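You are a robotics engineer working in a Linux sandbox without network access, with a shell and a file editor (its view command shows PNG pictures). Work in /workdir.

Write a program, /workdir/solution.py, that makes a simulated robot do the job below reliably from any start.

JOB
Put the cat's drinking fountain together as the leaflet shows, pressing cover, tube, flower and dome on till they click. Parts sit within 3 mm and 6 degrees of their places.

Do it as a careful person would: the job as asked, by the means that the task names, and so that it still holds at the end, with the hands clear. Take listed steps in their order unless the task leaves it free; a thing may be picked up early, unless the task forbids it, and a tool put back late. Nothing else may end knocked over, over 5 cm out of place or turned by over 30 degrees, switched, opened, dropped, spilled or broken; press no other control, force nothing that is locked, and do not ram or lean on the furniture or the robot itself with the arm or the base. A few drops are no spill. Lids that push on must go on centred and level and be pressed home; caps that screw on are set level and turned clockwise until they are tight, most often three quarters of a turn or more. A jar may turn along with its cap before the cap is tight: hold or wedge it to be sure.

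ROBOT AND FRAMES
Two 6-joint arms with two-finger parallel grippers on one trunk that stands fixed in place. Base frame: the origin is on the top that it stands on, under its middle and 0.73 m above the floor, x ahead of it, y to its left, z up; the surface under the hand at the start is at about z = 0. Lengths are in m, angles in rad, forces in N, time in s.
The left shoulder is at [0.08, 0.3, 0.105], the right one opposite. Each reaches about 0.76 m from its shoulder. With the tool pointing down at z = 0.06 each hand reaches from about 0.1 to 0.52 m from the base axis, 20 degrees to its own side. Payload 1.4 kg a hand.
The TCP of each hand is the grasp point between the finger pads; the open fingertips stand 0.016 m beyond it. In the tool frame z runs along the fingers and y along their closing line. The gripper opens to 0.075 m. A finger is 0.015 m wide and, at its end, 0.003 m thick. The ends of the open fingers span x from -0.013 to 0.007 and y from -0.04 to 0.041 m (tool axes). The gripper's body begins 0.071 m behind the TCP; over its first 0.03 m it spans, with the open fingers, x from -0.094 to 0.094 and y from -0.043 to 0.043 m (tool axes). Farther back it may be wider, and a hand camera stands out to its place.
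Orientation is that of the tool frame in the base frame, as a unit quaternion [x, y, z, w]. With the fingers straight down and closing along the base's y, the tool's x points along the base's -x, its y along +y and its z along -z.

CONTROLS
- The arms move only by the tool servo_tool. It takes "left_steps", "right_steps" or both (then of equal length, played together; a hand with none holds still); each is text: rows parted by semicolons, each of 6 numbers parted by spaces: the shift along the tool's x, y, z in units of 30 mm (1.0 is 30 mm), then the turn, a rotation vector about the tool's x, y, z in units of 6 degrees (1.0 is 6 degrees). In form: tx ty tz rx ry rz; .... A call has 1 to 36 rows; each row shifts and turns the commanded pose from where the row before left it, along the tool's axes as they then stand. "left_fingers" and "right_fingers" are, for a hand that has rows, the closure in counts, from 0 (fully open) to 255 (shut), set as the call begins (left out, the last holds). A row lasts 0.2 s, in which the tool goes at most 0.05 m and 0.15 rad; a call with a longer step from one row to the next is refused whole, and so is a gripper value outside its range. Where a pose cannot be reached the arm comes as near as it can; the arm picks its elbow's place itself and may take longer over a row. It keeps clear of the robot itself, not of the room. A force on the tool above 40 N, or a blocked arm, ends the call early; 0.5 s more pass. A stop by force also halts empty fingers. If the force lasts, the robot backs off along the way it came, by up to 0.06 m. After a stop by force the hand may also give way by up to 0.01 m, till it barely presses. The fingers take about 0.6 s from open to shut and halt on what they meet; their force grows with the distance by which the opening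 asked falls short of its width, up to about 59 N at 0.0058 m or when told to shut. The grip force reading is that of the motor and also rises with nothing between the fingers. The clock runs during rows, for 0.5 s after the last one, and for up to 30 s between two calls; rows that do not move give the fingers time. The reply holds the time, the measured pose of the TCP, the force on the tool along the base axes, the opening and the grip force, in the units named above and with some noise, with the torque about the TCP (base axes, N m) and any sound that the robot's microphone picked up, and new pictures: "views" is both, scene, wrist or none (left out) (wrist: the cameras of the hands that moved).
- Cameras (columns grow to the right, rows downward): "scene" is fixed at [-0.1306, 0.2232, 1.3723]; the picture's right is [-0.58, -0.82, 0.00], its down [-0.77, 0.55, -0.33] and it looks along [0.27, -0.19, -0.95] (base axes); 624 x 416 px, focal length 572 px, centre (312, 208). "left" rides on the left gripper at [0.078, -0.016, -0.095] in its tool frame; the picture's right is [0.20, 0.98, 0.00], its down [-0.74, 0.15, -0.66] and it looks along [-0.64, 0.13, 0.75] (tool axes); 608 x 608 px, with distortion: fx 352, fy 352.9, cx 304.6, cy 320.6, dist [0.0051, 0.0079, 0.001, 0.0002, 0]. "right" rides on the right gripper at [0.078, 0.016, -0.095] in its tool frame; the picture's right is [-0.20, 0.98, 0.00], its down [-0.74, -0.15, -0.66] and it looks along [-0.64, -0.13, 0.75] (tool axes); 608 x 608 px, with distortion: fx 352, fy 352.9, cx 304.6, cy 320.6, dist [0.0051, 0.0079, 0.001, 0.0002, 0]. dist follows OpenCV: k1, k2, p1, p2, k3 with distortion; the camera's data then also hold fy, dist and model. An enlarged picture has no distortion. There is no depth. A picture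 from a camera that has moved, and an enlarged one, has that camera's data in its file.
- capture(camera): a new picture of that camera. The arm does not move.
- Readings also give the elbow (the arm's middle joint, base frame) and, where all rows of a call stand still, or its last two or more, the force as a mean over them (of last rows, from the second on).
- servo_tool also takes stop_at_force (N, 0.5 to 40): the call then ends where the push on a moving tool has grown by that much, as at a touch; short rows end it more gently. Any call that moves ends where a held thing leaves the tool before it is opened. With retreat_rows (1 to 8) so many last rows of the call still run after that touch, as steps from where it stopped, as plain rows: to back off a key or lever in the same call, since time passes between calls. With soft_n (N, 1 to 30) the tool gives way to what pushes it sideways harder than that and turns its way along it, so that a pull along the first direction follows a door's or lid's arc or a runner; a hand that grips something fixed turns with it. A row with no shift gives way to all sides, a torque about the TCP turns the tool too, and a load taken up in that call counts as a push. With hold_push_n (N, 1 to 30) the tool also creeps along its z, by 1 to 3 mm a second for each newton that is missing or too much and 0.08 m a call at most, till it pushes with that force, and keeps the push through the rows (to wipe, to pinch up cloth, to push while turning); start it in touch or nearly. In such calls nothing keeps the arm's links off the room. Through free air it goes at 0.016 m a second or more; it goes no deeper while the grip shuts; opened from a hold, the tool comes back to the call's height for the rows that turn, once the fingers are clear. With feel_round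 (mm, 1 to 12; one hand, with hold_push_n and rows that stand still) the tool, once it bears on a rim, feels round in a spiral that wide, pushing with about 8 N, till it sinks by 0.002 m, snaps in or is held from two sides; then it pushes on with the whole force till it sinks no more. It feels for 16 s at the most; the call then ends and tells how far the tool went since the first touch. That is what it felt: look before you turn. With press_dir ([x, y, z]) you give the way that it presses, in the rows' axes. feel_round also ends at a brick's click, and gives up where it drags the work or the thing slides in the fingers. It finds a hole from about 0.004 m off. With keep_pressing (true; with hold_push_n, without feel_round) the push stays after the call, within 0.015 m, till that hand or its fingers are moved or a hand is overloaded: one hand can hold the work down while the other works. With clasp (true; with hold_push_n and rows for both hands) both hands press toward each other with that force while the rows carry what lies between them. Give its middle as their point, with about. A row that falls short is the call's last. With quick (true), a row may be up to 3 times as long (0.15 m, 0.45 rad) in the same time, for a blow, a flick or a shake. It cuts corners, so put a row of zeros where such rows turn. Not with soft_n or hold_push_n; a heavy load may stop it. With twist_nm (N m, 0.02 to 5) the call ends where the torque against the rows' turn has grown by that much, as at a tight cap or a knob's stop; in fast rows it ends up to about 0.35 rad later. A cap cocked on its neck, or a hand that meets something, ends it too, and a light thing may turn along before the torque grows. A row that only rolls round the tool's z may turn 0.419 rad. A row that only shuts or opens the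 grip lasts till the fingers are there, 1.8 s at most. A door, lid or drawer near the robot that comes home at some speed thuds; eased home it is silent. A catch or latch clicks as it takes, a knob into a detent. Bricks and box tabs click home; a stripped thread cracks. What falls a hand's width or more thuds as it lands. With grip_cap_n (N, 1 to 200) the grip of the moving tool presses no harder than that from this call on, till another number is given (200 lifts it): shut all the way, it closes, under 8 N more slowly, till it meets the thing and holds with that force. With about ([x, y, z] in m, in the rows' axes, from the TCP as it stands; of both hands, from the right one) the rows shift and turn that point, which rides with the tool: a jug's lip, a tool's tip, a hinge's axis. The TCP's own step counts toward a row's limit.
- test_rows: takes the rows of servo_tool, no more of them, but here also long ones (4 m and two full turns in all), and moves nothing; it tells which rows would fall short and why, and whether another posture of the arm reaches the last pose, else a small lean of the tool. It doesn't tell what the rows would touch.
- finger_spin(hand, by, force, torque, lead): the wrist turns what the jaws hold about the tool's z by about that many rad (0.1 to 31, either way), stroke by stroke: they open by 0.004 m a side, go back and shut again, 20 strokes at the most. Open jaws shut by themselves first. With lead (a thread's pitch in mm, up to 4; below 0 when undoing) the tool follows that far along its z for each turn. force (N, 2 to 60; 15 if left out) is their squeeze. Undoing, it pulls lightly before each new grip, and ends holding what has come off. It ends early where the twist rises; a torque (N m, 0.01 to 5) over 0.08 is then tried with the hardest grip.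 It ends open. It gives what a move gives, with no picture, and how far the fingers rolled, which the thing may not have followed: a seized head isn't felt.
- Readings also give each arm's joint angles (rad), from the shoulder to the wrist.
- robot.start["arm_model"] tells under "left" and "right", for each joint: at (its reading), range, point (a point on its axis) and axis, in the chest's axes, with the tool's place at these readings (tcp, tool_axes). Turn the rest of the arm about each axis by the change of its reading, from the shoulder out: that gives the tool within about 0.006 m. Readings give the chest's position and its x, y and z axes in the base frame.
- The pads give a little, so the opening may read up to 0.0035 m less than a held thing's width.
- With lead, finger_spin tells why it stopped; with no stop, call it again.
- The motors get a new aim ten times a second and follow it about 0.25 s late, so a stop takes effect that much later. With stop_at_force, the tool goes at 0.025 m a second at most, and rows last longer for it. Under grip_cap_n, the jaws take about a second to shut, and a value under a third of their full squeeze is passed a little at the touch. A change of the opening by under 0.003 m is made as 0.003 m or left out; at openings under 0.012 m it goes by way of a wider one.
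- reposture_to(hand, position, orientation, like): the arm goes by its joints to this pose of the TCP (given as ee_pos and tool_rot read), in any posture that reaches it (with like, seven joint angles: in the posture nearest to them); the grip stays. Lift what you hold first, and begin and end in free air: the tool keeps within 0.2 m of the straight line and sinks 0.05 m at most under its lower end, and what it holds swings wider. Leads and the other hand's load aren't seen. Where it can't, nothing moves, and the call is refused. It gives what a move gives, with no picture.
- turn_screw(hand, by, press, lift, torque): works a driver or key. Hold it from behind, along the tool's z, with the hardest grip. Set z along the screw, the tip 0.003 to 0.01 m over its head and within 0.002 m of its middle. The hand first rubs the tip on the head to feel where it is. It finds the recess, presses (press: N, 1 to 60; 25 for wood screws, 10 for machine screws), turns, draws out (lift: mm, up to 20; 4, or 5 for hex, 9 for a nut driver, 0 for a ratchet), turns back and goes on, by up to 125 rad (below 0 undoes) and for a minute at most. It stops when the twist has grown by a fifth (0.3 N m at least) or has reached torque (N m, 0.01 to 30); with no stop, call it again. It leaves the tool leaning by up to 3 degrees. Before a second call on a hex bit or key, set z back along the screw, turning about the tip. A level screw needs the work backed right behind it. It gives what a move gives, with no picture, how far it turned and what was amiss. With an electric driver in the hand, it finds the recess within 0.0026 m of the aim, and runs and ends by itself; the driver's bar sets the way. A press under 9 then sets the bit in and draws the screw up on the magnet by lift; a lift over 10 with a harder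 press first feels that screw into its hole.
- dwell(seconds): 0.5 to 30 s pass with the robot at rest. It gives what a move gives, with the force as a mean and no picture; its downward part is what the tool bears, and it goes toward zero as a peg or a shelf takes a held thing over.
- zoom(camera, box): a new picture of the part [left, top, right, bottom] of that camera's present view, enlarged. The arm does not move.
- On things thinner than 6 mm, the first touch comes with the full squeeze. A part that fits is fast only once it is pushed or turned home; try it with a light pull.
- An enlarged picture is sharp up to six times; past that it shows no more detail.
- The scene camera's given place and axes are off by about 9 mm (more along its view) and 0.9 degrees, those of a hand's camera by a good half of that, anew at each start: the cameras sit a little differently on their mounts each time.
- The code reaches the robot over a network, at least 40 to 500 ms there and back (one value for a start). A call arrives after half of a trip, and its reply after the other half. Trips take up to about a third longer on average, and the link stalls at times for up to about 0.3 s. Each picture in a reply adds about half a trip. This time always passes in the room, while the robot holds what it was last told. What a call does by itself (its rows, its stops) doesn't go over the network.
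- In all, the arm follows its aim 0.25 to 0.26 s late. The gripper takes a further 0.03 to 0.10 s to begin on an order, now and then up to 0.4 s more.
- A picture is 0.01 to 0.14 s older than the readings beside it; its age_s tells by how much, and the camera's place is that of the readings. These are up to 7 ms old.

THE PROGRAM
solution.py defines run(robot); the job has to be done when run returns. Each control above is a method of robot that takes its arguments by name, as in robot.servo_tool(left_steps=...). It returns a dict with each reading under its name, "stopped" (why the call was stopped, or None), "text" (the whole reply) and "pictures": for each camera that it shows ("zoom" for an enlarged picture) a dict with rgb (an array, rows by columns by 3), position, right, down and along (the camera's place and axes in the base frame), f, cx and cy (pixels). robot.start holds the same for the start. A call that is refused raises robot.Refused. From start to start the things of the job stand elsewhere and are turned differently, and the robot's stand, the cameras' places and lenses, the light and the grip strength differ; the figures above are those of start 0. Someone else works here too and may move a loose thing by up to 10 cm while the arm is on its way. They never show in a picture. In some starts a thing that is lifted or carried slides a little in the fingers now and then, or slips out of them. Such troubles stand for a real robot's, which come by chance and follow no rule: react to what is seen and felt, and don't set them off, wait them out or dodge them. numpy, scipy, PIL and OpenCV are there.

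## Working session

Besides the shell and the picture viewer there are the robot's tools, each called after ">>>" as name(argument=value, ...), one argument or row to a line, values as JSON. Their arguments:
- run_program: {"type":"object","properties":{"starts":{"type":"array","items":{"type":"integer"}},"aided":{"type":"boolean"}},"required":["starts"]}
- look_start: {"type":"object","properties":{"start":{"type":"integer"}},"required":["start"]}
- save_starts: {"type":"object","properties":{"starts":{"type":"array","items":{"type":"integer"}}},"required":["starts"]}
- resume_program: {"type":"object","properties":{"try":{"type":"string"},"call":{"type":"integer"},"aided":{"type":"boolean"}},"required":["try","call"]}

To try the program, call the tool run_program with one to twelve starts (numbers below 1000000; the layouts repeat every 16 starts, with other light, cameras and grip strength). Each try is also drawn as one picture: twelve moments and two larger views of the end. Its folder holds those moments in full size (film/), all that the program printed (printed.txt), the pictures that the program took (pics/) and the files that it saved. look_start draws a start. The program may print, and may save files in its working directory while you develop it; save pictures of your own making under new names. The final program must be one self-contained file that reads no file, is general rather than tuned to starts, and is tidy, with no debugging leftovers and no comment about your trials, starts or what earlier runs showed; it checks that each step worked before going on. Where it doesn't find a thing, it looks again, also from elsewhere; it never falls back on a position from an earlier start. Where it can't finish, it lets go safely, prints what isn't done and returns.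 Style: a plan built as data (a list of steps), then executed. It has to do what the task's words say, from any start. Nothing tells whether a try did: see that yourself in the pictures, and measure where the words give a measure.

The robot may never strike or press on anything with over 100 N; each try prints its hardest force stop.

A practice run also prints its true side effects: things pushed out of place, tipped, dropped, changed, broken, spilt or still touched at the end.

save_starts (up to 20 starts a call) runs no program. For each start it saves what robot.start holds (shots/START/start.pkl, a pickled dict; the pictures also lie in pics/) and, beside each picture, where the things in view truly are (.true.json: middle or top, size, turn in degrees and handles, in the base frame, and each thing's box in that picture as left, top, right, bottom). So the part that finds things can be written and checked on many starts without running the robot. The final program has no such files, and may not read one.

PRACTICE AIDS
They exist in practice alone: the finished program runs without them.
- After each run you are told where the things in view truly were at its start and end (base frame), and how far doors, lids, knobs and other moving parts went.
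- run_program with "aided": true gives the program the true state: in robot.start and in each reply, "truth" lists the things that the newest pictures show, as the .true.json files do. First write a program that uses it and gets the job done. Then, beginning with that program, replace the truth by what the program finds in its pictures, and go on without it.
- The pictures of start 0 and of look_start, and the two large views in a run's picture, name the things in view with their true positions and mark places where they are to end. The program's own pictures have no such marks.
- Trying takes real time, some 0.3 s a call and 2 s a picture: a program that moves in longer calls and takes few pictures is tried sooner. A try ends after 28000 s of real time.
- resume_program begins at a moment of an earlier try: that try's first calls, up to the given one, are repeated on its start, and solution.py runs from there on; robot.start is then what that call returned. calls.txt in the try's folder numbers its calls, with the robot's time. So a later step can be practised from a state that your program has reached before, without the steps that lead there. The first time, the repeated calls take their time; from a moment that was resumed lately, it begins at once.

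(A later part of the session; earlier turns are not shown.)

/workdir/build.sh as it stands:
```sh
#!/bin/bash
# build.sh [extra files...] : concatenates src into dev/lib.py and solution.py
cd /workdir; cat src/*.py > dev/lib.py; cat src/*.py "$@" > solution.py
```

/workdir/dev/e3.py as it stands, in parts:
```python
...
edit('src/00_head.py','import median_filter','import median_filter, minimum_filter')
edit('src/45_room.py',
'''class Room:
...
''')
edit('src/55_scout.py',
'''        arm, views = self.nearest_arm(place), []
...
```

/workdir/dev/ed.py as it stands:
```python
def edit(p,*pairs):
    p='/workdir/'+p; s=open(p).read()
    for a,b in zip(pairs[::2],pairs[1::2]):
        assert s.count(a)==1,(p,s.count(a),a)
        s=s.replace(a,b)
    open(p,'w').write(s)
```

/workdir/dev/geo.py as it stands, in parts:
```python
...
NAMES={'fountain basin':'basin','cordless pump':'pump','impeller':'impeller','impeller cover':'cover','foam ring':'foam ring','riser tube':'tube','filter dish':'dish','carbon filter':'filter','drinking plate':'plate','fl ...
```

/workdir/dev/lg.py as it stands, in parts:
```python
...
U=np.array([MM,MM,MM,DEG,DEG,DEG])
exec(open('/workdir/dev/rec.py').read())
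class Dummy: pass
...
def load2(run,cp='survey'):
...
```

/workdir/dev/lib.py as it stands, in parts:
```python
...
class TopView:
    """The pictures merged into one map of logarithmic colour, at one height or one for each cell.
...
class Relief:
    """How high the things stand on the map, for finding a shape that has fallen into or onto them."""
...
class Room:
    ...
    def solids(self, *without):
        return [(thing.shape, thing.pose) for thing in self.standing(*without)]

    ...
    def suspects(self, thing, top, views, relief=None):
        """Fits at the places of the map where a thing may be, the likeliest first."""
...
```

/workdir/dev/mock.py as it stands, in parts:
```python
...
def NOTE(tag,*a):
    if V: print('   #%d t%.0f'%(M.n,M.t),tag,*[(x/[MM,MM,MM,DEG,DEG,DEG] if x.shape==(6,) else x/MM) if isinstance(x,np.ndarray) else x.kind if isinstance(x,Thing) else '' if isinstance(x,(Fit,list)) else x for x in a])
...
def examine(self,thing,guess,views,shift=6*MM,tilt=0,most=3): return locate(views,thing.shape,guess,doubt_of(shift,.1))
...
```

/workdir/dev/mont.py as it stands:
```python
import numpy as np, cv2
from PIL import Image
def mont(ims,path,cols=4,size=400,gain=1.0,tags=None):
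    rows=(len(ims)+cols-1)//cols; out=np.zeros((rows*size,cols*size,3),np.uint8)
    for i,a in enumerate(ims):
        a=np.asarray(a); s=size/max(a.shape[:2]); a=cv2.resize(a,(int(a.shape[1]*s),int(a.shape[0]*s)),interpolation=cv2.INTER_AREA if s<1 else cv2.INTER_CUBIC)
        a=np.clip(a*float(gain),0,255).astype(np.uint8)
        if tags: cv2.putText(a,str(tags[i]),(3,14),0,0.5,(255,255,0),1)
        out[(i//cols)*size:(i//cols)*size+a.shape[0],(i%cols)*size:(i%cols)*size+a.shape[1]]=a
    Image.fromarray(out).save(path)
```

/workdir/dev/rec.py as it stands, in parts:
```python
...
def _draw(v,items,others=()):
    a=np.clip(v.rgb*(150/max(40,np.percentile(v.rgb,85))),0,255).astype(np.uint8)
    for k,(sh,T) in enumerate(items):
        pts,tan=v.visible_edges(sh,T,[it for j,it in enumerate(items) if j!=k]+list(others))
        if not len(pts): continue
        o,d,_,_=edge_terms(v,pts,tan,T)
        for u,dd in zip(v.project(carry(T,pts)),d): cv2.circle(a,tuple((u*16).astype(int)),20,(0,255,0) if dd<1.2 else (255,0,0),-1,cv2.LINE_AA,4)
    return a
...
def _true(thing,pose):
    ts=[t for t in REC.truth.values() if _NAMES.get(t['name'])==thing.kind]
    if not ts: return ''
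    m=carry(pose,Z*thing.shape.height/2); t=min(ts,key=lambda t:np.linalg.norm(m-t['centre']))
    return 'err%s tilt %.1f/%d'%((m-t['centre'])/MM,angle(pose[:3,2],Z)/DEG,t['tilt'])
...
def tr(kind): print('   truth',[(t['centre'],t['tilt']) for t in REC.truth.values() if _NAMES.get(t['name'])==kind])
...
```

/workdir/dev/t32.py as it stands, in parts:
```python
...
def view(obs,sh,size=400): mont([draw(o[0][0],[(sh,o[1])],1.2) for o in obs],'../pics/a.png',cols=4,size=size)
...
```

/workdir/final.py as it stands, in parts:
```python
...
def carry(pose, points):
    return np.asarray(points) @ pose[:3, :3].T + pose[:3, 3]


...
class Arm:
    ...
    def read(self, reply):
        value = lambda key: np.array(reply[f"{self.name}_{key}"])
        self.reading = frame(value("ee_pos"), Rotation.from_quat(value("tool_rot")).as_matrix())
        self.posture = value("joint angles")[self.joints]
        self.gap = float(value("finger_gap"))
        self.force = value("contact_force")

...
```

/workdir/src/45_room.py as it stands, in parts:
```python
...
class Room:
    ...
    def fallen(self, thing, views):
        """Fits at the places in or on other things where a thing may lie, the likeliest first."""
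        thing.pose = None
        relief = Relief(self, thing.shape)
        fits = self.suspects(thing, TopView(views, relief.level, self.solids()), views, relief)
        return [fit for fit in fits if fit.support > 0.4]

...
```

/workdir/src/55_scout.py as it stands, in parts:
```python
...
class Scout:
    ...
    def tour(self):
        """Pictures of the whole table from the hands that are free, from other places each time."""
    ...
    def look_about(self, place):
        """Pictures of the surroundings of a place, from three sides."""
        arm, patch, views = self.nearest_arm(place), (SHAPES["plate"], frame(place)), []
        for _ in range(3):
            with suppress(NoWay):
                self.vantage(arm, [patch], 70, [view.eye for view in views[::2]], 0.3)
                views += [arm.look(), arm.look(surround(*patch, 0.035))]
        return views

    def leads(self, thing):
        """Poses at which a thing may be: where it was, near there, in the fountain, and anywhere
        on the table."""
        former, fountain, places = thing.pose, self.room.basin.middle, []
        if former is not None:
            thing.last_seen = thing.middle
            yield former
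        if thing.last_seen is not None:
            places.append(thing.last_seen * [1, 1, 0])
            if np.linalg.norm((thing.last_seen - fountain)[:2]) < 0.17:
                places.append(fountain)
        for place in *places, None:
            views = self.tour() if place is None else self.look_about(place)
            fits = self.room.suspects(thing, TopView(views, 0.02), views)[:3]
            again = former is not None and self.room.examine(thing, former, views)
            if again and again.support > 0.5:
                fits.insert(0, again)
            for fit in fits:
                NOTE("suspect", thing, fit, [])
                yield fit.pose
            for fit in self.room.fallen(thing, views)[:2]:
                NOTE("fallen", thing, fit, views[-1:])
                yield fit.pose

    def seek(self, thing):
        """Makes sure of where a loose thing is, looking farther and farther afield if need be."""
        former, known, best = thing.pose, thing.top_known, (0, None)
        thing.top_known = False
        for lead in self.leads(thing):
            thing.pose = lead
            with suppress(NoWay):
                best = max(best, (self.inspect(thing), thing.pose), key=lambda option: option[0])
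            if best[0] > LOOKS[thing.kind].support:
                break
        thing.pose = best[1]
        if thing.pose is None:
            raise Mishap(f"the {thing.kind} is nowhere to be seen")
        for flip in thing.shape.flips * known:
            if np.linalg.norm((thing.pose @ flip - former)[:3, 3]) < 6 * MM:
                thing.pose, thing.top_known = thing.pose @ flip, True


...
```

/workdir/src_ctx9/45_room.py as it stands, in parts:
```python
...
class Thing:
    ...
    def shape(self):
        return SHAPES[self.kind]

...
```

```bash
cd /workdir && cat src/*.py > dev/lib.py && cd dev && cat > t84.py <<'E'
from lg import *
import lg
cv2.setNumThreads(1)
run,name,lo,hi=sys.argv[1],sys.argv[2],int(sys.argv[3]),int(sys.argv[4]); cp=sys.argv[5] if len(sys.argv)>5 else 'survey'
w,out,R=load2(run,cp); room=w.room
for a in w.arms: a.held=None
th=room[name]; th.pose=None; th.fitted=False
views=[out[n][0]() for n in sorted(out) if lo<n<=hi]; tr=[out[n][1] for n in sorted(out) if n<=hi][-1]
D=Dummy(); D.truth=tr; lg.REC=D
P=lambda *a: sys.stdout.write(' '.join(map(str,a))+'\n')
P(len(views),[(t['centre'],t['tilt']) for t in tr.values() if NAMES.get(t['name'])==th.kind])
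th.last_seen=room.basin.middle
t0=time.process_time()
for f in room.suspects(th,TopView(views,.02),views)[:4]: P('suspect %.2f n%d'%(f.support,f.count),lg._true(th,f.pose))
P(time.process_time()-t0)
rel=Relief(room,th.shape); top=TopView(views,rel.level,room.solids())
fits=room.suspects(th,top,views,rel)
for f in fits: P('fallen %.2f n%d'%(f.support,f.count),lg._true(th,f.pose))
P(time.process_time()-t0)
from mont import *
ims=[lg._draw(v,[(th.shape,fits[0].pose)] if fits else [],room.solids()) for v in views]
mont(ims,'/workdir/pics/a.png',cols=3,size=400)
E
python t84.py 045_start172 pump 107 119
```

```text
6 [([0.375, 0.037, 0.038], 90)]
suspect 0.29 n315 err[-238.2  106.7  -25.5] tilt 8.2/90
suspect 0.27 n248 err[-246.6  167.   -20.6] tilt 4.4/90
suspect 0.27 n121 err[122.7 364.6 -30.4] tilt 164.2/90
suspect 0.05 n107 err[-67.6   6.6  -8.6] tilt 92.3/90
9.008705143999999
fallen 0.65 n254 err[ 3.4 -2.2 -1.2] tilt 90.8/90
15.771163051
```

View /workdir/pics/a.png

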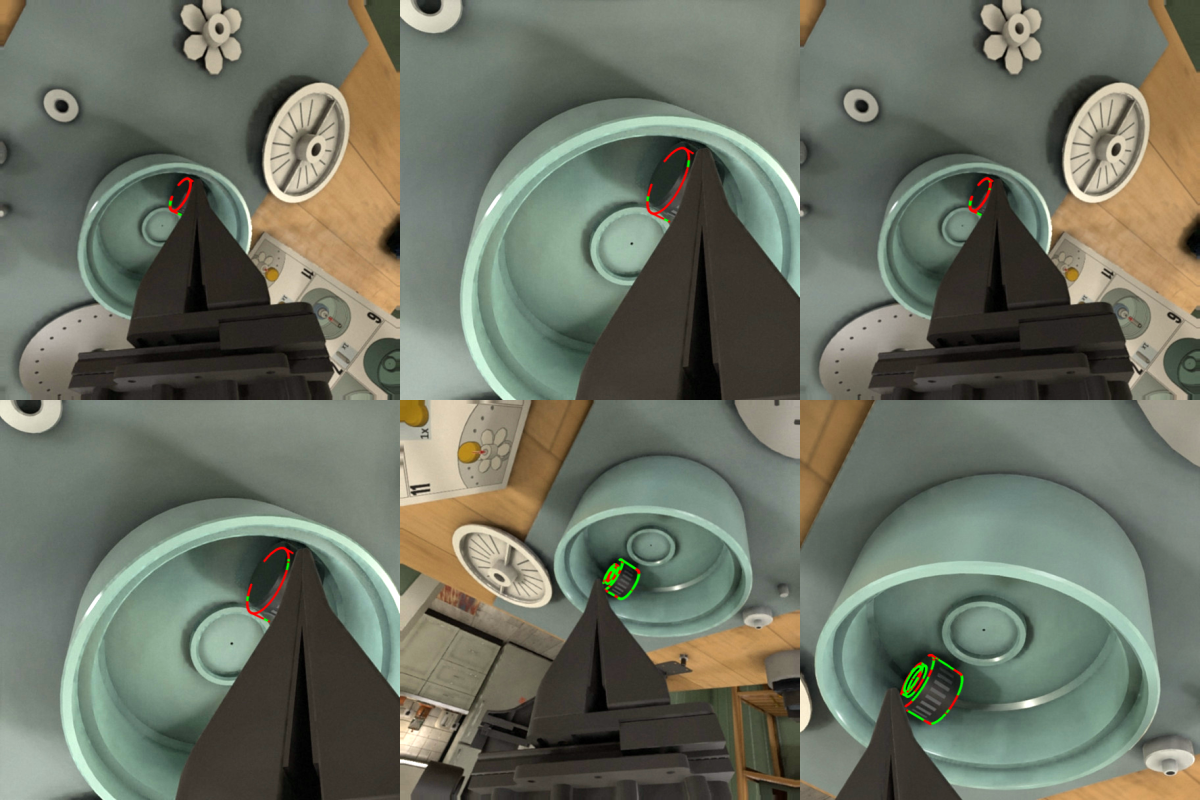

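```bash
cd /workdir && sed -n 36,170p src/70_build.py
```

```text
        spins = (80, 90, 100, 260, 270, 280) if step.part == "dish" else range(0, 360, 10)
        return [frame(place, turn(spin * DEG * Z)) for spin in spins]

    def placing(self, arm, step, grip, space):
        """The best home pose for a part so held (None if out of reach), and the hand's room there."""
        homes = self.homes(step)
        tools = np.array([shifted(home, Z * step.drop * MM) @ inverse(grip) for home in homes])
        postures, eases = within_reach(arm, tools, Z * (step.hover - step.drop + 4) * MM)
        merits = eases - 0.3 * np.abs(postures[:, 5])
        options = [(-np.inf, None, -np.inf, 0)]
        for k in [k for k in np.argsort(-merits)[:8] if eases[k]]:
            clear = space.for_hand(tools[k], step.hold.opening(6)).min()
            options.append((merits[k] + min(clear / (3 * MM), 1), homes[k], clear, eases[k]))
        return max(options, key=lambda option: option[0])[1:]

    def judge(self, step):
        """A test of whether a part in some grip of some arm can be put in place."""
        part, verdicts = self.room[step.part], {}
        spaces = {arm: Space(self.room, arm, [part], alone=True) for arm in self.arms}

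        def suits(arm, grip, planned=True):
            grip = part.right_way_up(grip)
            key = arm, tuple((grip if part.shape.fold in (1, 2) else grip[:, 2:]).round(3).flat)
            if key not in verdicts and angle(grip[:3, 2], -Z) < 35 * DEG:
                verdicts[key] = self.placing(arm, step, grip, spaces[arm])[1:]
            clear, at_ease = verdicts.get(key, (-1, 0))
            return clear > 0.5 * MM and at_ease > 0.35 if planned else clear > -2 * MM
        return suits

    def final_grasp(self, step, pose, suits):
        """The best grasp, if there is one, in which a part at that pose can go straight to its place."""
        grasps = self.grasps(self.room[step.part], pose, step.hold)
        return next((grasp for grasp in grasps if suits(grasp.arm, grasp.grip)), None)

    def first_grasp(self, step, suits):
        """The best grasp of a part where it lies, even if the grip has to be changed afterwards."""
        part = self.room[step.part]
        final = self.final_grasp(step, part.pose, suits)
        if final and final.merit > 1:
            return final
        options = [(final.merit + 0.7, final)] if final else []
        for hold in step.hold, *step.spares:
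            handicap = 0.6 if step.spares and hold is step.hold else 0
            options += [(grasp.merit - handicap, grasp) for grasp in self.grasps(part, part.pose, hold)[:1]]
        if step.spares and not options:
            by_ends = Hold(part.shape.height / MM, part.shape.height / MM / 2, 0, 15, (0,), roll=90)
            options = [(grasp.merit, grasp) for grasp in self.grasps(part, part.pose, by_ends)]
        if not options:
            raise Mishap(f"the {step.part} cannot be reached")
        return max(options, key=lambda option: option[0])[1]

    def pick_up(self, step, suits):
        """Picks a part up with the best grasp that the arms have a way to."""
        for _ in range(25):
            with suppress(NoWay):
                return self.take(self.room[step.part], self.first_grasp(step, suits))
        raise Mishap(f"there is no way to the {step.part}")

    def change_grip(self, arm, step, suits):
        """Stands the load down where it can be taken better, or passes it to the other hand."""
        def upright_in(_, grip):
            return angle(grip[:3, 2], -Z) < 35 * DEG

        if angle(arm.grip[:3, 2], -Z) < 55 * DEG:
            for pose, posture in islice(self.free_spots(arm), 60):
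                final = self.final_grasp(step, pose, suits)
                if final and final.merit > 1.3:
                    with suppress(NoWay):
                        return self.stand_down(arm, pose, posture)
        wishes = [(step.hold, suits), (step.hold, upright_in)]
        wishes += [(hold, lambda *_: True) for hold in (*step.spares, step.hold)]
        if arm.hold.roll or not any(self.hand_over(arm, *wish) for wish in wishes):
            self.put_away(arm)

    def fetch(self, step):
        """Gets a step's part into a hand, in a grip that lets it be put in place; gives the arm."""
        part, suits = self.room[step.part], self.judge(step)
        for _ in range(8):
            arm = self.holder()
            if arm is None:
                self.seek(part)
                self.pick_up(step, suits)
            elif arm.held is not part:
                self.put_away(arm)
            elif arm.hold == step.hold and suits(arm, arm.grip, planned=False):
                return arm
            else:
                self.change_grip(arm, step, suits)
        raise Mishap(f"the {step.part} cannot be taken in a grip that suits")

    def glance(self, arm, step, guide, thing, pose):
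        """Where a picture shows a thing near a pose, counted from where it shows the guide."""
        seat = self.room[step.seat]
        points = np.vstack([surround(thing.shape, pose, 5 * MM), surround(guide.shape, guide.pose, 5 * MM)])
        if seat is self.room.basin:
            points = points[np.linalg.norm(points - pose[:3, 3], axis=1) < 0.045]
        view, others = arm.look(points), self.room.solids(guide, thing)
        view.blockers = [body for body in view.blockers if body[0] is not thing.shape]
        doubt = doubt_of(2.5 * MM, 0.5 * DEG, spin_doubt(guide.shape) / 8, guide.pose[:3, :3],
                         Z * guide.shape.height)
        base = locate([view], guide.shape, guide.pose, doubt, others + [(thing.shape, pose)])
        doubt = doubt_of((1 if arm.held is thing else 2.5) * MM, 1.5 * DEG, spin_doubt(thing.shape) / 4,
                         pose[:3, :3])
        fit = locate([view], thing.shape, pose, doubt, others + [(guide.shape, base.pose)])
        mouth = carry(seat.pose, Z * (step.height + step.mouth) * MM)
        seen = carry(base.pose @ inverse(guide.pose), mouth)
        counted = frame(mouth, turn(between(base.pose, guide.pose)[5] * Z)) @ shifted(fit.pose, -seen)
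        SHOT("compare", view, [(thing.shape, fit.pose), (guide.shape, base.pose)], others, round(fit.support, 2), fit.count, round(base.support, 2), base.count, mouth - seen, between(pose, counted))
        if min(fit.support, base.support) < 0.4 or min(fit.count, base.count) < 25:
            return None
        effect = np.c_[np.eye(3), np.cross(np.eye(3), mouth - guide.pose[:3, 3]).T]
        line = (pose[:3, 3] - view.eye) * (0.004 + 0.25 * MM / min(thing.shape.radius, guide.shape.radius))
        doubt = fit.doubt + doubt_of(0.15 * MM, 0.4 * DEG, 0.4 * DEG)
        doubt[:3, :3] += effect @ base.doubt @ effect.T + np.outer(line, line)
        return Fit(counted, fit.support, fit.count, doubt)

    def glances(self, step, guide, thing):
        """Fits of a standing thing to the guide: first from where the cameras are, then
        from new sides."""
        eyes, targets = [], [(thing.shape, thing.pose)]
        arms = sorted(self.arms, key=lambda arm: np.linalg.norm(arm.tool[:3, 3] - thing.middle))
        for arm, move in (arms[0], False), (arms[1], False), (arms[0], True), (arms[0], True):
            if move:
                self.vantage(arm, targets, 50, eyes, 0.17 + thing.shape.radius)
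            camera = arm.camera(arm.tool)
            if camera.share_seen(*targets[0], []) > 0.3 and np.linalg.norm(camera.eye - thing.middle) < 0.32:
                eyes.append(camera.eye)
                yield from filter(None, [self.glance(arm, step, guide, thing, thing.pose)])

    def refer(self, step):
        """Measures how a seat stands to the step's guide, before the part comes to hide it."""
        seat = self.room[step.seat]
        fits = list(islice(self.glances(step, self.room[step.guide], seat), 2))
        top = Z * seat.shape.height
        pose, _ = fuse(seat.pose, doubt_of([0.8 * MM, 0.8 * MM, 0.4 * MM], 0.4 * DEG, pivot=top), fits)
```

```bash
cd /workdir && sed -n 135,494p src/30_arm.py
```

```text
        self.robot, self.name, self.room = robot, name, room
        model = robot.start["arm_model"][name]
        self.joints = np.linalg.norm(model["axis"], axis=1) > 0.5
        rest, limits, points, axes = (np.array(model[key])[self.joints]
                                      for key in ("at", "range", "point", "axis"))
        chest = np.array(robot.start["chest position"])
        tool = frame(model["tcp"] + chest, upright(np.transpose(model["tool_axes"])))
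        self.told = self.true = Linkage(rest, limits, points + chest, unit(axes), tool)
        self.side = np.sign(points[0, 1])
        self.mount_error = self.finger_mount = np.eye(4)
        self.held = self.hold = self.grip = None    # the thing in the fingers, how, and at what pose
        self.read(robot.start)
        self.lens = robot.start["pictures"][name]
        self.mount = inverse(self.reading) @ camera_pose(self.lens)
        self.other = None
        self.clicked = False                # whether a click has been heard in this arm's moves
        self.failures = []                  # postures from which something went wrong
        self.aim = self.reading             # where the present command would bring the reading

    def read(self, reply):
        value = lambda key: np.array(reply[f"{self.name}_{key}"])
        self.reading = frame(value("ee_pos"), Rotation.from_quat(value("tool_rot")).as_matrix())
        self.posture = value("joint angles")[self.joints]
        self.gap = float(value("finger_gap"))
        self.force = value("contact_force")

    def corrected(self, posture, reading, linkage=None):
        return (linkage or self.true).pose(posture) @ inverse(self.told.pose(posture)) @ reading

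    @property
    def tool(self):
        return self.corrected(self.posture, self.reading)

    @property
    def eye(self):
        return (self.tool @ self.mount_error @ self.mount)[:3, 3]

    @property
    def blocks(self):
        return hand_blocks(round(self.gap / MM))

    def bad_luck(self, postures):
        """For each posture, about how many things have gone wrong from there."""
        return sum(1.5 * np.exp(-np.sum((postures - failure) ** 2, 1) / 0.1) for failure in self.failures)

    def posture_at(self, heading, radius, height, pitch, roll):
        """The posture that holds the tool so, seen from the arm's base; angles in degrees,
        counted toward the other arm."""
        facing = turn(-self.side * heading * DEG * Z)
        rotation = facing @ turn(-pitch * DEG * Y) @ turn(-self.side * roll * DEG * Z) @ turn(np.pi * Y)
        position = self.told.points[0] * [1, 1, 0] + facing @ [radius, 0, height]
        postures, reached = self.told.solve(frame(position, rotation))
        if not reached[0]:
            raise NoWay(f"the {self.name} arm cannot take that posture")
        return postures[0]

    def rows(self, postures, pace):
        """The rows that lead from the present aim through the postures, and the pose after each."""
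        rows, poses, here = [], [], self.aim
        for pose in self.told.pose(np.array(postures)):
            step = between(here, pose)
            count = int(max(np.linalg.norm(step[:3]), np.linalg.norm(step[3:]) / 3.5) / pace) + 1
            for _ in range(count):
                rows.append((step.reshape(2, 3) / count @ here[:3, :3] / [[0.03], [6 * DEG]]).ravel())
                here = nudged(here, step / count)
                poses.append(here)
        return rows, poses

    def steps(self, rows):
        text = "; ".join(" ".join(f"{value:.4f}" for value in row) for row in rows)
        return {f"{self.name}_steps": text}

    def send(self, rows, **options):
        try:
            reply = self.robot.servo_tool(**self.steps(rows), **options)
        except self.robot.Refused as refusal:
            raise Mishap(f"a move of the {self.name} arm was refused ({refusal})") from None
        self.clicked |= "snap" in str(reply.get("heard"))
        for arm in self, self.other:
            arm.read(reply)
        for arm in self, self.other:
            if arm.held and arm.gap < min(arm.hold.width / 2, arm.hold.width - 3) * MM:
                raise arm.slipped()
        return reply

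    def slipped(self):
        """Notes that the held thing is gone; gives the mishap to be raised."""
        self.aim, thing = self.reading, self.let_go()
        thing.lose()
        return Mishap(f"the {thing.kind} has slipped out of the fingers")

    def take_hold(self, thing, hold, grip):
        """Notes that a thing is now in the fingers."""
        self.held, self.hold, self.grip, thing.pose = thing, hold, thing.right_way_up(grip), None
        if not hold.squeeze:
            thing.shape = Oval(SHAPES[thing.kind], (self.gap / MM + 0.4) / hold.width)
            self.grip = grip @ frame(rotation=swing(Y, grip[1, :3]))

    def let_go(self):
        """Notes that the held thing now stands by itself."""
        thing, self.held = self.held, None
        thing.pose, thing.shape = self.tool @ self.grip, SHAPES[thing.kind]
        return thing

    def obstacle(self, postures):
        """Asks the robot which is the first of the postures that it could not get to, if any."""
        try:
            text = self.robot.test_rows(**self.steps(self.rows(postures, np.inf)[0]))["text"]
        except self.robot.Refused:
            return 0
        row = re.search(r"row (\d+)", text)
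        NOTE("test", self.name, len(postures), text[:200]) if row else None
        return int(row[1]) - 1 if row else None

    def follow(self, postures):
        """Moves through the postures."""
        rows, poses = self.rows(postures, 0.04)
        for first in range(0, len(rows), 36):
            reply = self.send(rows[first:first + 36])
            if "left the tool" in str(reply["stopped"]):
                return self.go_on(postures)
            self.aim = poses[first:first + 36][-1]
            short = np.linalg.norm(between(self.aim, self.reading)[:3]) > 0.025
            if short or reply["stopped"] or "out of reach" in reply["text"]:
                NOTE("cut", re.findall(".*out of reach.*", reply["text"]))
                self.aim = self.reading
            if short or reply["stopped"]:
                raise Mishap(f"the {self.name} arm's move ended early ({reply['stopped']})")

    def go_on(self, postures):
        """Takes up a move that was broken off for a lost load, unless the load is really lost."""
        self.aim = self.reading
        for arm in self, self.other:
            if arm.held:
                arm.measure_grip()
        done = np.argmin(span(self.posture, np.array(postures)))
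        if done + 1 < len(postures):
            self.follow(postures[done + 1:])

    def line(self, goal):
        """Postures along the straight line to a tool pose."""
        start, step = self.tool, between(self.tool, goal)
        count = int(max(np.linalg.norm(step[:3]) / 0.012, np.linalg.norm(step[3:]) / 0.08)) + 1
        poses = [nudged(start, step * (k + 1) / count) for k in range(count)]
        postures, reached = self.true.solve(poses, self.posture)
        if not reached[-1]:
            raise NoWay(f"the {self.name} arm cannot reach where it should go")
        return postures

    def glide(self, goal):
        """A short straight move, with the command leading each joint by its friction."""
        postures = self.line(goal)
        lead = FRICTION * np.tanh((postures - self.posture) / 0.004)
        self.follow([*(postures + lead), postures[-1] + lead[-1]])

    def miss(self, goal, spot):
        """How far a spot that rides with the tool is from where a goal would put it: in height,
        and otherwise once the shoulder has swung it to the right height."""
        _, points, axes = self.true.chain(self.posture)
        miss = between(self.tool @ spot, goal @ spot)
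        swung = np.r_[np.cross(axes[1], (self.tool @ spot)[:3, 3] - points[1]), axes[1]]
        return miss - swung * miss[2] / swung[2] * [1, 1, 0, 1, 1, 1]

    def settle(self, goal, within=1.0 * MM, spot=np.eye(4)):
        """Brings the tool to rest at a pose in free air nearby; what counts is a spot of it."""
        for draws in range(9):
            postures = self.line(goal)
            self.follow([*postures, *(postures[-1] + SHAKE[:, None]), postures[-1]])
            miss = np.linalg.norm(self.miss(goal, spot) * [1, 1, 0.15, 0.025, 0.025, 0.02])
            self.aim = blend(self.aim, self.reading, np.clip(miss / (3 * MM), 0.35, 0.8))
            if miss < within:
                return
            if draws > 1 and miss > 5 * MM and np.linalg.norm(self.force) > 12:
                raise Mishap(f"something is in the way of the {self.name} hand")

    def reach(self, goal, within=1.0 * MM):
        """Glides to a pose close to things, and makes up for what it is left short."""
        self.glide(goal)
        for _ in range(3):
            miss = between(self.tool, goal)
            if np.linalg.norm(miss[:3]) < within:
                return
            self.nudge(miss * 0.8)

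    def nudge(self, step):
        """Moves the command by a step, without regard to where the tool is."""
        self.urge(self.told.solve(nudged(self.aim, step), self.posture)[0][0])

    @property
    def command(self):
        return self.told.solve(self.aim, self.posture)[0][0]

    def urge(self, posture):
        """Gently moves the command to a posture, whether or not the arm is free to follow."""
        rows, poses = self.rows([*sweep(self.command, posture, 0.005)[-30:], posture], 0.01)
        self.aim = poses[-1]
        reply = self.send(rows)
        if "left the tool" in str(reply["stopped"]):
            self.go_on([posture])
        elif reply["stopped"] or "out of reach" in reply["text"]:
            NOTE("cut", re.findall(".*out of reach.*", reply["text"]))
            self.aim = self.reading
            raise Mishap(f"the {self.name} arm's push ended early ({reply['stopped']})")

    def levers(self, point):
        """How far a point that rides with the tool sinks for each joint's turn."""
        _, points, axes = self.true.chain(self.posture)
        return np.cross(axes, point - points) @ -Z

    def bear(self, tool, point, force):
        """Holds the tool at a pose while it presses straight down, through a point."""
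        if np.linalg.norm(between(self.aim, self.reading)[:3]) > 0.07:
            self.send(np.zeros((2, 6)))
            NOTE("still", self.force.tolist())
            if self.force[2] < 11:      # the robot has given up a command so far from the tool
                self.aim = self.reading
        self.urge(self.true.solve(tool, self.posture)[0][0] + force * self.levers(point) / STIFFNESS)

    def tip_down(self, depth):
        """The turn of the shoulder alone that sinks the tool by that much."""
        return SHOULDER * depth / (self.levers(self.tool[:3, 3]) @ SHOULDER)

    def rise(self, height):
        """Lifts the tool straight up; the shoulder makes up for what that leaves it short."""
        goal = shifted(self.tool, Z * height)
        try:
            self.glide(goal)
        except NoWay:
            self.aim = self.reading
        for _ in range(4):
            short = (goal - self.tool)[2, 3]
            if short < 3 * MM:
                return
            self.urge(self.command - self.tip_down(short))
        raise Mishap(f"the {self.name} hand does not come up")

    def set_fingers(self, gap, squeeze=200):
        fingers = {f"{self.name}_fingers": int(np.clip(255 * (1 - gap / FULL_GAP), 0, 255))}
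        for _ in range(3):
            if not self.send(np.zeros((4 if gap else 7, 6)), grip_cap_n=squeeze, **fingers)["stopped"]:
                return
            self.aim = self.reading

    def close_on(self, hold):
        """Closes the fingers on a thing; on a soft one only so far that it is just dented."""
        if hold.squeeze:
            return self.set_fingers(0, hold.squeeze)
        wanted = asked = hold.opening(-1.9)
        for _ in range(5):
            self.set_fingers(asked + 5 * MM)
            self.set_fingers(asked)
            NOTE("soft", asked, self.gap)
            if abs(self.gap - wanted) < 0.6 * MM:
                return
            asked += 0.7 * (wanted - self.gap)

    def camera(self, tool):
        """The hand's camera, if the tool stood at this pose."""
        camera = Camera(self.lens)
        camera.pose = tool @ self.mount_error @ self.mount
        camera.blockers = [(block, tool) for block in self.blocks[:5]] + self.other.bodies()
        return camera

    def bodies(self):
        """The hand and what it holds, as they stand."""
        tool = self.tool
        load = [(self.held.shape, tool @ self.grip)] if self.held else []
        return [(block, tool) for block in self.blocks] + load

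    def bones(self, postures):
        """Points along the middle of the upper arm and the forearm."""
        joints = self.true.chain(postures)[1]
        shares = np.linspace(0, 1, 9)[:, None]
        return np.concatenate([joints[..., k, None, :] * (1 - shares) + joints[..., k + 1, None, :] * shares
                               for k in (1, 2)] + [joints[..., 4:5, :]], -2)

    def cloud(self):
        """Points all over the arm and what it holds."""
        ball = unit(np.random.default_rng(0).standard_normal((60, 3))) * ARM_RADIUS
        load = [carry(self.grip, self.held.shape.skin)] if self.held else []
        return np.vstack([carry(self.tool, np.vstack([hand_skin(round(self.gap / MM)), *load])),
                          (self.bones(self.posture)[:, None] + ball).reshape(-1, 3)])

    @cached_property
    def lookouts(self):
        """A large stock of postures in which the camera looks down at the table."""
        low, high = self.told.limits.T + [[0.08], [-0.08]]
        low, high = np.maximum(low, [-2.2, -1.1, 0.3, 0, 1, -2]), np.minimum(high, [2.2, 1.6, 2.6, 2, 2.1, 2])
        postures = np.random.default_rng(0).uniform(low, high, (150000, 6))
        tools = self.told.pose(postures)
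        radius = np.linalg.norm(tools[:, :2, 3] - self.told.points[0, :2], axis=1)
        useful = ((tools[:, 2, 3] > 0.07) & (tools[:, 2, 3] < 0.3) & (tools[:, 2, 2] < -0.55)
                  & (radius > 0.17) & (radius < 0.48) & (tools[:, 0, 3] > 0.02)
                  & (tools[:, 0, 3] < 0.44) & (np.abs(tools[:, 1, 3]) < 0.38))
        return postures[useful]

    def look(self, points=None):
        """A picture: the whole view, or enlarged to show the given points of the room."""
        if points is None:
            return self.view_of(self.robot.capture(camera=self.name)["pictures"][self.name])
        camera = self.camera(self.tool)
        pixels, size = camera.project(points), camera.size
        low, high = np.clip(pixels.min(0), 0, size), np.clip(pixels.max(0), 0, size)
        side = int(np.clip((high - low).max() + 16, size.min() / 5, size.min()))
        corner = np.clip((low + high - side) / 2, 0, size - side).astype(int)
        reply = self.robot.zoom(camera=self.name, box=[*corner.tolist(), *(corner + side).tolist()])
        return self.view_of(reply["pictures"]["zoom"])

    def view_of(self, picture):
        view = View(picture)
        view.arm, view.posture, view.reading, view.blocks = self, self.posture, self.reading, self.blocks
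        view.mount = inverse(self.reading) @ camera_pose(picture)
        view.strangers = self.other.bodies()
        self.place_view(view)
        return view

    def place_view(self, view):
        tool = self.corrected(view.posture, view.reading)
        view.pose = tool @ self.mount_error @ view.mount
        view.blockers = [(block, tool) for block in view.blocks[:5]] + view.strangers

    def measure_grip(self):
        """Looks at what the hand holds, to see how it sits in the fingers."""
        shape, tool, fits = self.held.shape, self.tool, []
        view = self.look(surround(shape, tool @ self.grip, 8 * MM))
        lever = tool[:3, :3] @ (PAD - self.grip[:3, 3])
        for slack in 1, 2.5, 4:
            doubt = doubt_along(tool[:3, :3], np.array([2 * slack, 0.5, 2 * slack]) * MM,
                                np.array([1.5, 5 * slack, 1.5]) * DEG, lever)
            fits.append(locate([view], shape, tool @ self.grip, doubt, self.room.solids()))
            if fits[-1].support > 0.48:
                break
        fit = max(fits, key=lambda fit: fit.support)
        grip = inverse(tool) @ fit.pose
        NOTE("grip", self.held, fit, [view], between(self.grip, grip))
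        slide = np.linalg.norm(carry(grip @ inverse(self.grip), PAD) - PAD)
        if not self.hold.squeeze and (fit.support < 0.3 or slide > 0.013):
            raise self.slipped()
        if fit.support > 0.4:
            self.grip = grip

    def measure_mount(self):
        """Finds how the camera sits on the hand from where its own open fingers show."""
        outline = Shape(marks=[line for piece in FINGER_OUTLINE for line in both_fingers(piece, self.gap)],
                        fold=1)
        views = [self.look(), self.look(carry(self.tool, outline.corners))]
        for view in views:
            view.blockers = []
        doubt = doubt_of(4 * MM, 0.4 * DEG, 0.4 * DEG)
        fit = locate(views, outline, self.tool, doubt)
        self.mount_error = self.finger_mount = inverse(fit.pose) @ self.tool @ self.mount_error
        return fit.support


def upright(matrix):
    return Rotation.from_matrix(matrix).as_matrix()


def camera_pose(picture):
    return frame(picture["position"], upright(np.c_[picture["right"], picture["down"], picture["along"]]))
```

```bash
cd /workdir && python - <<'E'
import sys; sys.path.insert(0,'dev')
from ed import edit
s=open('src/55_scout.py').read()
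a=s.index('    def leads(self, thing):'); b=s.index('    def seek(self, thing):')
new='''    def leads(self, thing):
        """Poses at which a thing may be: where it was, near there, in the fountain, and anywhere
        on the table."""
        room, former, places, apart = self.room, thing.pose, [], np.inf
        if former is not None:
            thing.last_seen = thing.middle
            yield former
        if thing.last_seen is not None:
            mouth = carry(room.basin.pose, Z * room.basin.shape.height)
            apart = float(np.linalg.norm((thing.last_seen - mouth)[:2]))
            places = [thing.last_seen * [1, 1, 0]] * (apart > 0.07) + [mouth] * (apart < 0.17)
        for place in *places, None:
            views = self.tour() if place is None else self.look_about(place)
            fits = room.suspects(thing, TopView(views, 0.02), views)[:3]
            again = former is not None and room.examine(thing, former, views)
            if again and again.support > 0.5:
                fits.insert(0, again)
            for fit in fits: NOTE("suspect", thing, fit, [])
            yield from (fit.pose for fit in fits if fit.support > 0.42)
            if apart < 0.17:
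                fallen = room.fallen(thing, views)[:2]
                for fit in fallen: NOTE("fallen", thing, fit, views[-1:])
                yield from (fit.pose for fit in fallen)
            yield from (fit.pose for fit in fits if 0.42 >= fit.support > 0.3 * (place is not None))

'''
open('src/55_scout.py','w').write(s[:a]+new+s[b:])
edit('src/55_scout.py','[view.eye for view in views[::2]], 0.3)','[view.eye for view in views], 0.3)')
E
cat dev/final.py; cat dev/mock.py | head -90
```

```text
"""src/*.py without the development hooks -> the file given (default final.py)."""
import glob, re, sys, ast
text = "".join(open(f).read() for f in sorted(glob.glob("/workdir/src/*.py")))
text = re.sub(r"\n\ndef (NOTE|SHOT)\(\*a\):\n    pass\n", "", text)
text = "".join(l for l in text.splitlines(True) if not re.match(r"\s*(NOTE|SHOT)\(", l))
text = re.sub(r"\n{4,}", "\n\n\n", text)
assert "NOTE" not in text and "SHOT" not in text
tree = ast.parse(text)
out = sys.argv[1] if len(sys.argv) > 1 else "/workdir/final.py"
open(out, "w").write(text)
for n, l in enumerate(text.splitlines(), 1):
    if len(l) > 110: print("long", n, len(l), l.strip()[:60])
# unused top-level names, methods and imports
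names = [n.id for n in ast.walk(tree) if isinstance(n, ast.Name) and isinstance(n.ctx, ast.Load)]
attrs = [n.attr for n in ast.walk(tree) if isinstance(n, ast.Attribute) and isinstance(n.ctx, ast.Load)]
for node in ast.walk(tree):
    if isinstance(node, (ast.FunctionDef, ast.ClassDef)) and node.name not in names + attrs and not node.name.startswith("__"):
        print("unused def", node.name)
    if isinstance(node, (ast.Import, ast.ImportFrom)):
        for a in node.names:
            if (a.asname or a.name) not in names: print("unused import", a.name)
    if isinstance(node, ast.Attribute) and isinstance(node.ctx, ast.Store) and node.attr not in attrs:
        print("unused attr", node.attr, node.lineno)
for node in tree.body:
    if isinstance(node, ast.Assign):
        for t in ast.walk(node.targets[0]):
            if isinstance(t, ast.Name) and t.id not in names: print("unused const", t.id)
for node in ast.walk(tree):
    if isinstance(node, ast.FunctionDef):
        st = {n.id for n in ast.walk(node) if isinstance(n, ast.Name) and isinstance(n.ctx, ast.Store)} | {a.arg for a in node.args.args}
        ld = {n.id for n in ast.walk(node) if isinstance(n, ast.Name) and isinstance(n.ctx, ast.Load)}
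        for s in st - ld - {"_", "self"}: print("unused local", node.name, s)
print(len(text.splitlines()), "lines")
"""kinematic stand-in for the robot: python mock.py LAYOUTS.. (env FIRST, LAST, V, SEED)"""
import pickle,glob,json,sys,os,time,traceback
exec(open('/workdir/dev/lib.py').read())
np.set_printoptions(precision=1,suppress=True,linewidth=170)
NAMES={'fountain basin':'basin','cordless pump':'pump','impeller':'impeller','impeller cover':'cover','foam ring':'foam ring','riser tube':'tube','filter dish':'dish','carbon filter':'filter','drinking plate':'plate','flower spout':'flower','flower dome':'dome'}
class Dummy: pass
src=open('/workdir/dev/syn.py').read().split('\n',1)[1]; exec(src)
V=int(os.environ.get('V',0)); cv2.setNumThreads(1)
def NOTE(tag,*a):
    if V: print('   #%d t%.0f'%(M.n,M.t),tag,*[(x/[MM,MM,MM,DEG,DEG,DEG] if x.shape==(6,) else x/MM) if isinstance(x,np.ndarray) else x.kind if isinstance(x,Thing) else '' if isinstance(x,(Fit,list)) else x for x in a])
class Mock:
    class Refused(Exception): pass
    def __init__(s,w,seed):
        s.w=w; s.start=w.arms[0].robot.start; s.n=0; s.t=0; s.rng=np.random.default_rng(seed); s.worst=(1,'')
        s.true={t:t.pose.copy() for t in w.room.things.values()}; s.q={a:a.posture.copy() for a in w.arms}; s.cmd={a:a.reading.copy() for a in w.arms}
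        s.gap={a:.075 for a in w.arms}; s.has={a:None for a in w.arms}; s.done=set(); s.step=None; s.flip=False
        for a in w.arms: a.robot=s
    def tool(s,a): return a.told.pose(s.q[a])
    def walk(s,a,text,cmd,q):
        for k,row in enumerate(text.split(';')):
            v=np.array(row.split(),float); cmd=cmd@frame(v[:3]*.03,turn(v[3:]*6*DEG))
            n,ok=a.told.solve(cmd,q); n=n[0]
            ok=np.all((n>a.told.limits[:,0])&(n<a.told.limits[:,1])) and np.linalg.norm(between(a.told.pose(n),cmd))<2e-3
            if not ok: cmd=a.told.pose(q)
            else: q=n
            yield k,cmd,q,ok
    def test_rows(s,**kw):
        s.n+=1
        for a in s.w.arms:
            if a.name+'_steps' in kw:
                assert kw[a.name+'_steps'].count(';')<36
                for k,cmd,q,ok in s.walk(a,kw[a.name+'_steps'],s.cmd[a],s.q[a]):
                    if not ok: return dict(text='would fall short: row %d'%(k+1))
        return dict(text='every row is in reach')
    def servo_tool(s,**kw):
        s.n+=1; r=dict(stopped=None,text='',heard=None)
        for a in s.w.arms:
            if a.name+'_steps' not in kw: continue
            assert kw[a.name+'_steps'].count(';')<36
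            if a.name+'_fingers' in kw:
                g=.075*(1-kw[a.name+'_fingers']/255)
                if g>s.gap[a]+.002 and s.has[a]:
                    t=s.has[a][0]; s.has[a]=None
                    if not s.has[a.other]: s.drop(t)
                elif not s.has[a] and g<s.gap[a]:
                    t,gr=s.want; P=s.true[t]
                    if min(np.linalg.norm((s.tool(a)@gr.grip-P@f)[:3,3]) for f in t.shape.flips)<.008 and s.gap[a]>gr.hold.width*MM:
                        s.has[a]=(t,inverse(s.tool(a))@P); g=max(g,gr.hold.width*MM-(.003 if g else .0005))
                if not s.has[a] or g>0: s.gap[a]=g
            for k,cmd,q,ok in s.walk(a,kw[a.name+'_steps'],s.cmd[a],s.q[a]):
                s.t+=.2; s.cmd[a],s.q[a]=cmd,q
                if not ok: r['text']='out of reach'
                if s.has[a] and not s.has[a.other]:
                    t,G=s.has[a]; P=s.tool(a)@G; low=min((P@f for f in t.shape.flips),key=lambda p:p[2,3]); fl=s.rest(t,low)
                    if fl is not None and low[2,3]<fl:
                        if False and t not in s.done and s.near(t,low) and not(t.kind=='flower' and os.environ.get('H1') and s.true[s.w.room['tube']][2,2]<0): r['heard']='snap'; s.done.add(t)
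                        H=frame(s.hp if s.near(t,low) else [*low[:2,3],fl],swing(low[:3,2],Z)@low[:3,:3]) if fl-low[2,3]>.003 and s.near(t,low) else shifted(low,Z*(fl-low[2,3]))
                        s.q[a]=a.told.solve(H@inverse(low)@s.tool(a),q)[0][0]
                    s.true[t]=s.tool(a)@G
                    if s.rng.random()<float(os.environ.get('SLIP',0)) and t not in s.done:
                        s.has[a]=None; s.gap[a]=0 if a.hold.squeeze else s.gap[a]; s.drop(t); r['stopped']='the held thing left the tool'; s.cmd[a]=s.tool(a); print('   SLIP',t.kind,s.true[t][:3,3]/MM); break
                s.clash(a)
        s.t+=.8
        for a in s.w.arms:
            T=s.tool(a); qq=np.zeros(7); qq[a.joints]=s.q[a]
            r.update({a.name+'_ee_pos':T[:3,3],a.name+'_tool_rot':Rotation.from_matrix(T[:3,:3]).as_quat(),a.name+'_joint angles':qq,a.name+'_finger_gap':s.gap[a],a.name+'_contact_force':np.zeros(3)})
        return r
    def clash(s,a):
        T=s.tool(a); mine=s.has[a] and s.has[a][0]
        for t,P in s.true.items():
            if t is mine or np.linalg.norm(P[:3,3]-T[:3,3])>.25: continue
            d=distances(hand_blocks(round(s.gap[a]/MM)),carry(inverse(T)@P,t.shape.skin[::5]),.005).min()
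            if d<s.worst[0]: s.worst=(round(d,4),t.kind,s.n)
    def near(s,t,P):
        if t is not s.w.room[s.step.part]: return False
        for h in s.homes:
            if np.linalg.norm((h-P)[:2,3])<.012: s.hp=h[:3,3]; return True
    def rest(s,t,P): return s.hp[2] if s.near(t,P) else None
    def drop(s,t):
        P=s.true[t]; f=min(t.shape.flips,key=lambda f:(P@f)[2,3]); low=P@f
        if s.near(t,low) and low[2,3]-s.hp[2]<.02: s.true[t]=frame(s.hp+Z*(0 if s.step.stays or t.kind!='flower' else .0016 if s.true[s.w.room['tube']][2,2]>0 else .0003),swing(low[:3,2],Z)@low[:3,:3])@f; return
        lean=min(LOOKS[t.kind].leans,key=lambda l:abs(l*DEG-angle(P[:3,2],Z))); d=unit(P[:3,2]*[1,1,0]+1e-6*X)
        P=frame(P[:3,3],swing(P[:3,2],d*np.sin(lean*DEG)+Z*np.cos(lean*DEG))@P[:3,:3]); pts=carry(P,t.shape.skin)
        s.true[t]=shifted(P,Z*np.max(s.w.room.floor(pts)-pts[:,2]))
def look(self,points=None):
    M.n+=1; M.pics+=1; M.t+=.5; c=self.camera(self.tool); c.arm=self; return c
def locate(views,shape,prior,doubt,others=(),keep=4):
    c=[P@f for t,P in M.true.items() if t.shape is shape for f in shape.flips]
    P=min(c,key=lambda P:np.linalg.norm((P-prior)[:3,2:]*[.02,1]))
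    if shape.fold!=1: P=frame(P[:3,3],swing(prior[:3,2],P[:3,2])@prior[:3,:3])
```

```bash
cd /workdir && grep -h "suspect" runs/04[12]_*/notes.txt runs/03[89]*/notes.txt runs/040*/notes.txt 2>/dev/null | cut -c1-120 | head -50
python - <<'E'
import sys; sys.path.insert(0,'dev')
from ed import edit
edit('src/55_scout.py','            for fit in fits: NOTE("suspect", thing, fit, [])\n','            NOTE("each", "suspect", thing, fits, [])\n',
'''                fallen = room.fallen(thing, views)[:2]
                for fit in fallen: NOTE("fallen", thing, fit, views[-1:])
                yield from (fit.pose for fit in fallen)
''','''                yield from (fit.pose for fit in room.fallen(thing, views)[:2])
''')
edit('src/45_room.py','''        return [fit for fit in fits if fit.support > 0.4]''','''        NOTE("each", "fallen", thing, fits[:3], views[-1:])
        return [fit for fit in fits if fit.support > 0.4]''')
edit('dev/rec.py','''def NOTE(tag,*a):
    out=[]
''','''def NOTE(tag,*a):
    out=[]
    if tag=='each':
        for f in a[2]: NOTE(a[0],a[1],f,a[3])
        return
''')
E
```

```text
#651 t1062 suspect dish sup 0.82 n682 err[-1.3  0.2 -0.1] tilt 0.2/0 pic
#944 t1564 suspect flower sup 0.77 n434 err[ 0.5 -1.   1.3] tilt 0.3/0 pic
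#620 t1139 suspect tube sup 0.79 n227 err[-0.4  0.8  2.7] tilt 89.9/90 pic
#602 t1014 suspect filter sup 0.69 n149 err[ 0.9 -1.2 -1.4] tilt 1.1/0 pic
#717 t1161 suspect plate sup 0.84 n212 err[ 0.2 -1.8  1.1] tilt 0.2/0 pic
#113 t193 suspect pump sup 0.77 n472 err[2.8 0.5 1.9] tilt 0.4/0 pic
#765 t1440 suspect filter sup 0.67 n125 err[-136.   224.1  -57.7] tilt 1.5/0 pic
#668 t1285 suspect dish sup 0.81 n692 err[0.5 0.6 0.6] tilt 0.2/0 pic
#367 t715 suspect flower sup 0.79 n455 err[-1.4 -0.4  0.7] tilt 0.3/0 pic
#771 t1504 suspect plate sup 0.87 n220 err[ 0.2 -2.1  0.4] tilt 0.3/0 pic
#326 t567 suspect tube sup 0.64 n45 err[221.9 142.8  -0.9] tilt 89.8/90 pic
#408 t699 suspect tube sup 0.88 n233 err[ 0.8 -0.9  3.4] tilt 90.3/90 pic
#451 t782 suspect dome sup 0.89 n134 err[ 1.4  0.3 -4.4] tilt 173.8/0 pic
#458 t827 suspect dome sup 0.63 n124 err[-55.1 237.6   0.6] tilt 39.5/0 pic
#464 t852 suspect dome sup 0.62 n94 err[ 251.2 -304.6    0.5] tilt 33.0/0 pic
#470 t863 suspect dome sup 0.58 n95 err[ 172.1 -272.6   11.6] tilt 25.6/0 pic
#275 t525 suspect foam ring sup 0.66 n175 err[ 59.  -62.  -85.4] tilt 97.0/27 pic
#281 t540 suspect foam ring sup 0.27 n179 err[ 26.8 101.2 -57.1] tilt 95.8/19 pic
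#287 t565 suspect foam ring sup 0.10 n75 err[ 57.7 128.6 -68.8] tilt 95.4/27 pic
#347 t637 suspect tube sup 0.90 n207 err[-2.7  0.4  2.9] tilt 90.5/90 pic
#362 t746 suspect tube sup 0.56 n120 err[ -32.  -289.3  -17.4] tilt 103.2/0 pic
#369 t766 suspect tube sup 0.51 n170 err[-48.3 395.6   0.8] tilt 17.4/0 pic
#399 t867 suspect tube sup 0.59 n239 err[-26.2 424.2 -17.2] tilt 95.2/0 pic
#460 t1003 suspect tube sup 0.48 n181 err[-47.1 392.4 -24.1] tilt 85.2/0 pic
#466 t1023 suspect tube sup 0.46 n236 err[244.1 510.1 -27.5] tilt 89.6/0 pic
#472 t1044 suspect tube sup 0.34 n200 err[-195.1  519.4  -31.5] tilt 80.6/0 pic
#552 t1192 suspect tube sup 0.57 n229 err[-26.9 431.5 -18.4] tilt 89.8/0 pic
#558 t1210 suspect tube sup 0.44 n211 err[-51.2 389.2 -22.3] tilt 88.6/0 pic
#358 t636 suspect flower sup 0.80 n392 err[-1.6  0.8 -1.7] tilt 1.1/0 pic
#864 t1559 suspect basin sup 0.12 n247 err[151.4 145.5  -1.9] tilt 0.5/0 pic
#870 t1575 suspect basin sup 0.12 n205 err[134.5 134.7  -5.9] tilt 1.1/0 pic
#876 t1583 suspect basin sup 0.09 n109 err[133.9 297.2   4.8] tilt 5.3/0 pic
#956 t1700 suspect basin sup 0.11 n338 err[ 109.  -134.9    5.5] tilt 5.4/0 pic
#962 t1719 suspect basin sup 0.11 n340 err[ 119.1 -153.4    2.8] tilt 6.7/0 pic
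#968 t1734 suspect basin sup 0.11 n335 err[ 109.2 -148.3    6. ] tilt 5.1/0 pic
#355 t613 suspect flower sup 0.79 n418 err[0.6 1.1 1. ] tilt 0.2/0 pic
```

```bash
cd /workdir && sed -i '1s/.*/CAP=8000/' dev/x8.py && ./build.sh dev/rec.py dev/x8.py && cp solution.py dev/harness_046.py && cp final_A.py solution.py && cd dev && cat > t85.py <<'E'
from lg import *
import lg
cv2.setNumThreads(1)
w,out,R=load2('045_start172'); room=w.room
th=room['pump']; th.pose=None; th.last_seen=room.basin.middle
views=[out[n][0]() for n in sorted(out) if 107<n<=119]; D=Dummy(); D.truth=out[119][1]; D.n=D.t=0; lg.REC=D
import lib; lib.NOTE=lg.NOTE
w.look_about=lambda p: views; w.tour=lambda: views
for p in w.leads(th): sys.stdout.write(lg._true(th,p)+'\n')
E
python t85.py; cat notes.txt; rm -f notes.txt d0*.jpg; H1=1 DROP="impeller" LAST=3 timeout 500 python mock.py 0 2>&1 | tail -8
```

```text
err[ 3.4 -2.2 -1.2] tilt 90.8/90
err[ 3.4 -2.2 -1.2] tilt 90.8/90
err[-238.2  106.7  -25.5] tilt 8.2/90
err[-246.6  167.   -20.6] tilt 4.4/90
err[122.7 364.6 -30.4] tilt 164.2/90
#0 t0 suspect pump sup 0.29 n315 err[-238.2  106.7  -25.5] tilt 8.2/90 pic
#0 t0 suspect pump sup 0.27 n248 err[-246.6  167.   -20.6] tilt 4.4/90 pic
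#0 t0 suspect pump sup 0.27 n121 err[122.7 364.6 -30.4] tilt 164.2/90 pic
#0 t0 fallen pump sup 0.65 n254 err[ 3.4 -2.2 -1.2] tilt 90.8/90 pic 1
#0 t0 suspect pump sup 0.29 n315 err[-238.2  106.7  -25.5] tilt 8.2/90 pic
#0 t0 suspect pump sup 0.27 n248 err[-246.6  167.   -20.6] tilt 4.4/90 pic
#0 t0 suspect pump sup 0.27 n121 err[122.7 364.6 -30.4] tilt 164.2/90 pic
#0 t0 fallen pump sup 0.65 n254 err[ 3.4 -2.2 -1.2] tilt 90.8/90 pic 2
   DROP impeller [37.8 32.3 16.7] tilt 73
impeller: the impeller has slipped out of the fingers
0 pump 56 impe 204 cove 74 | t343 n200 pics56 cpu34 (np.float64(-0.0019), 'impeller', 97) 
```

```bash
cd /workdir && cp dev/harness_046.py solution.py
```

```text
(no output)
```

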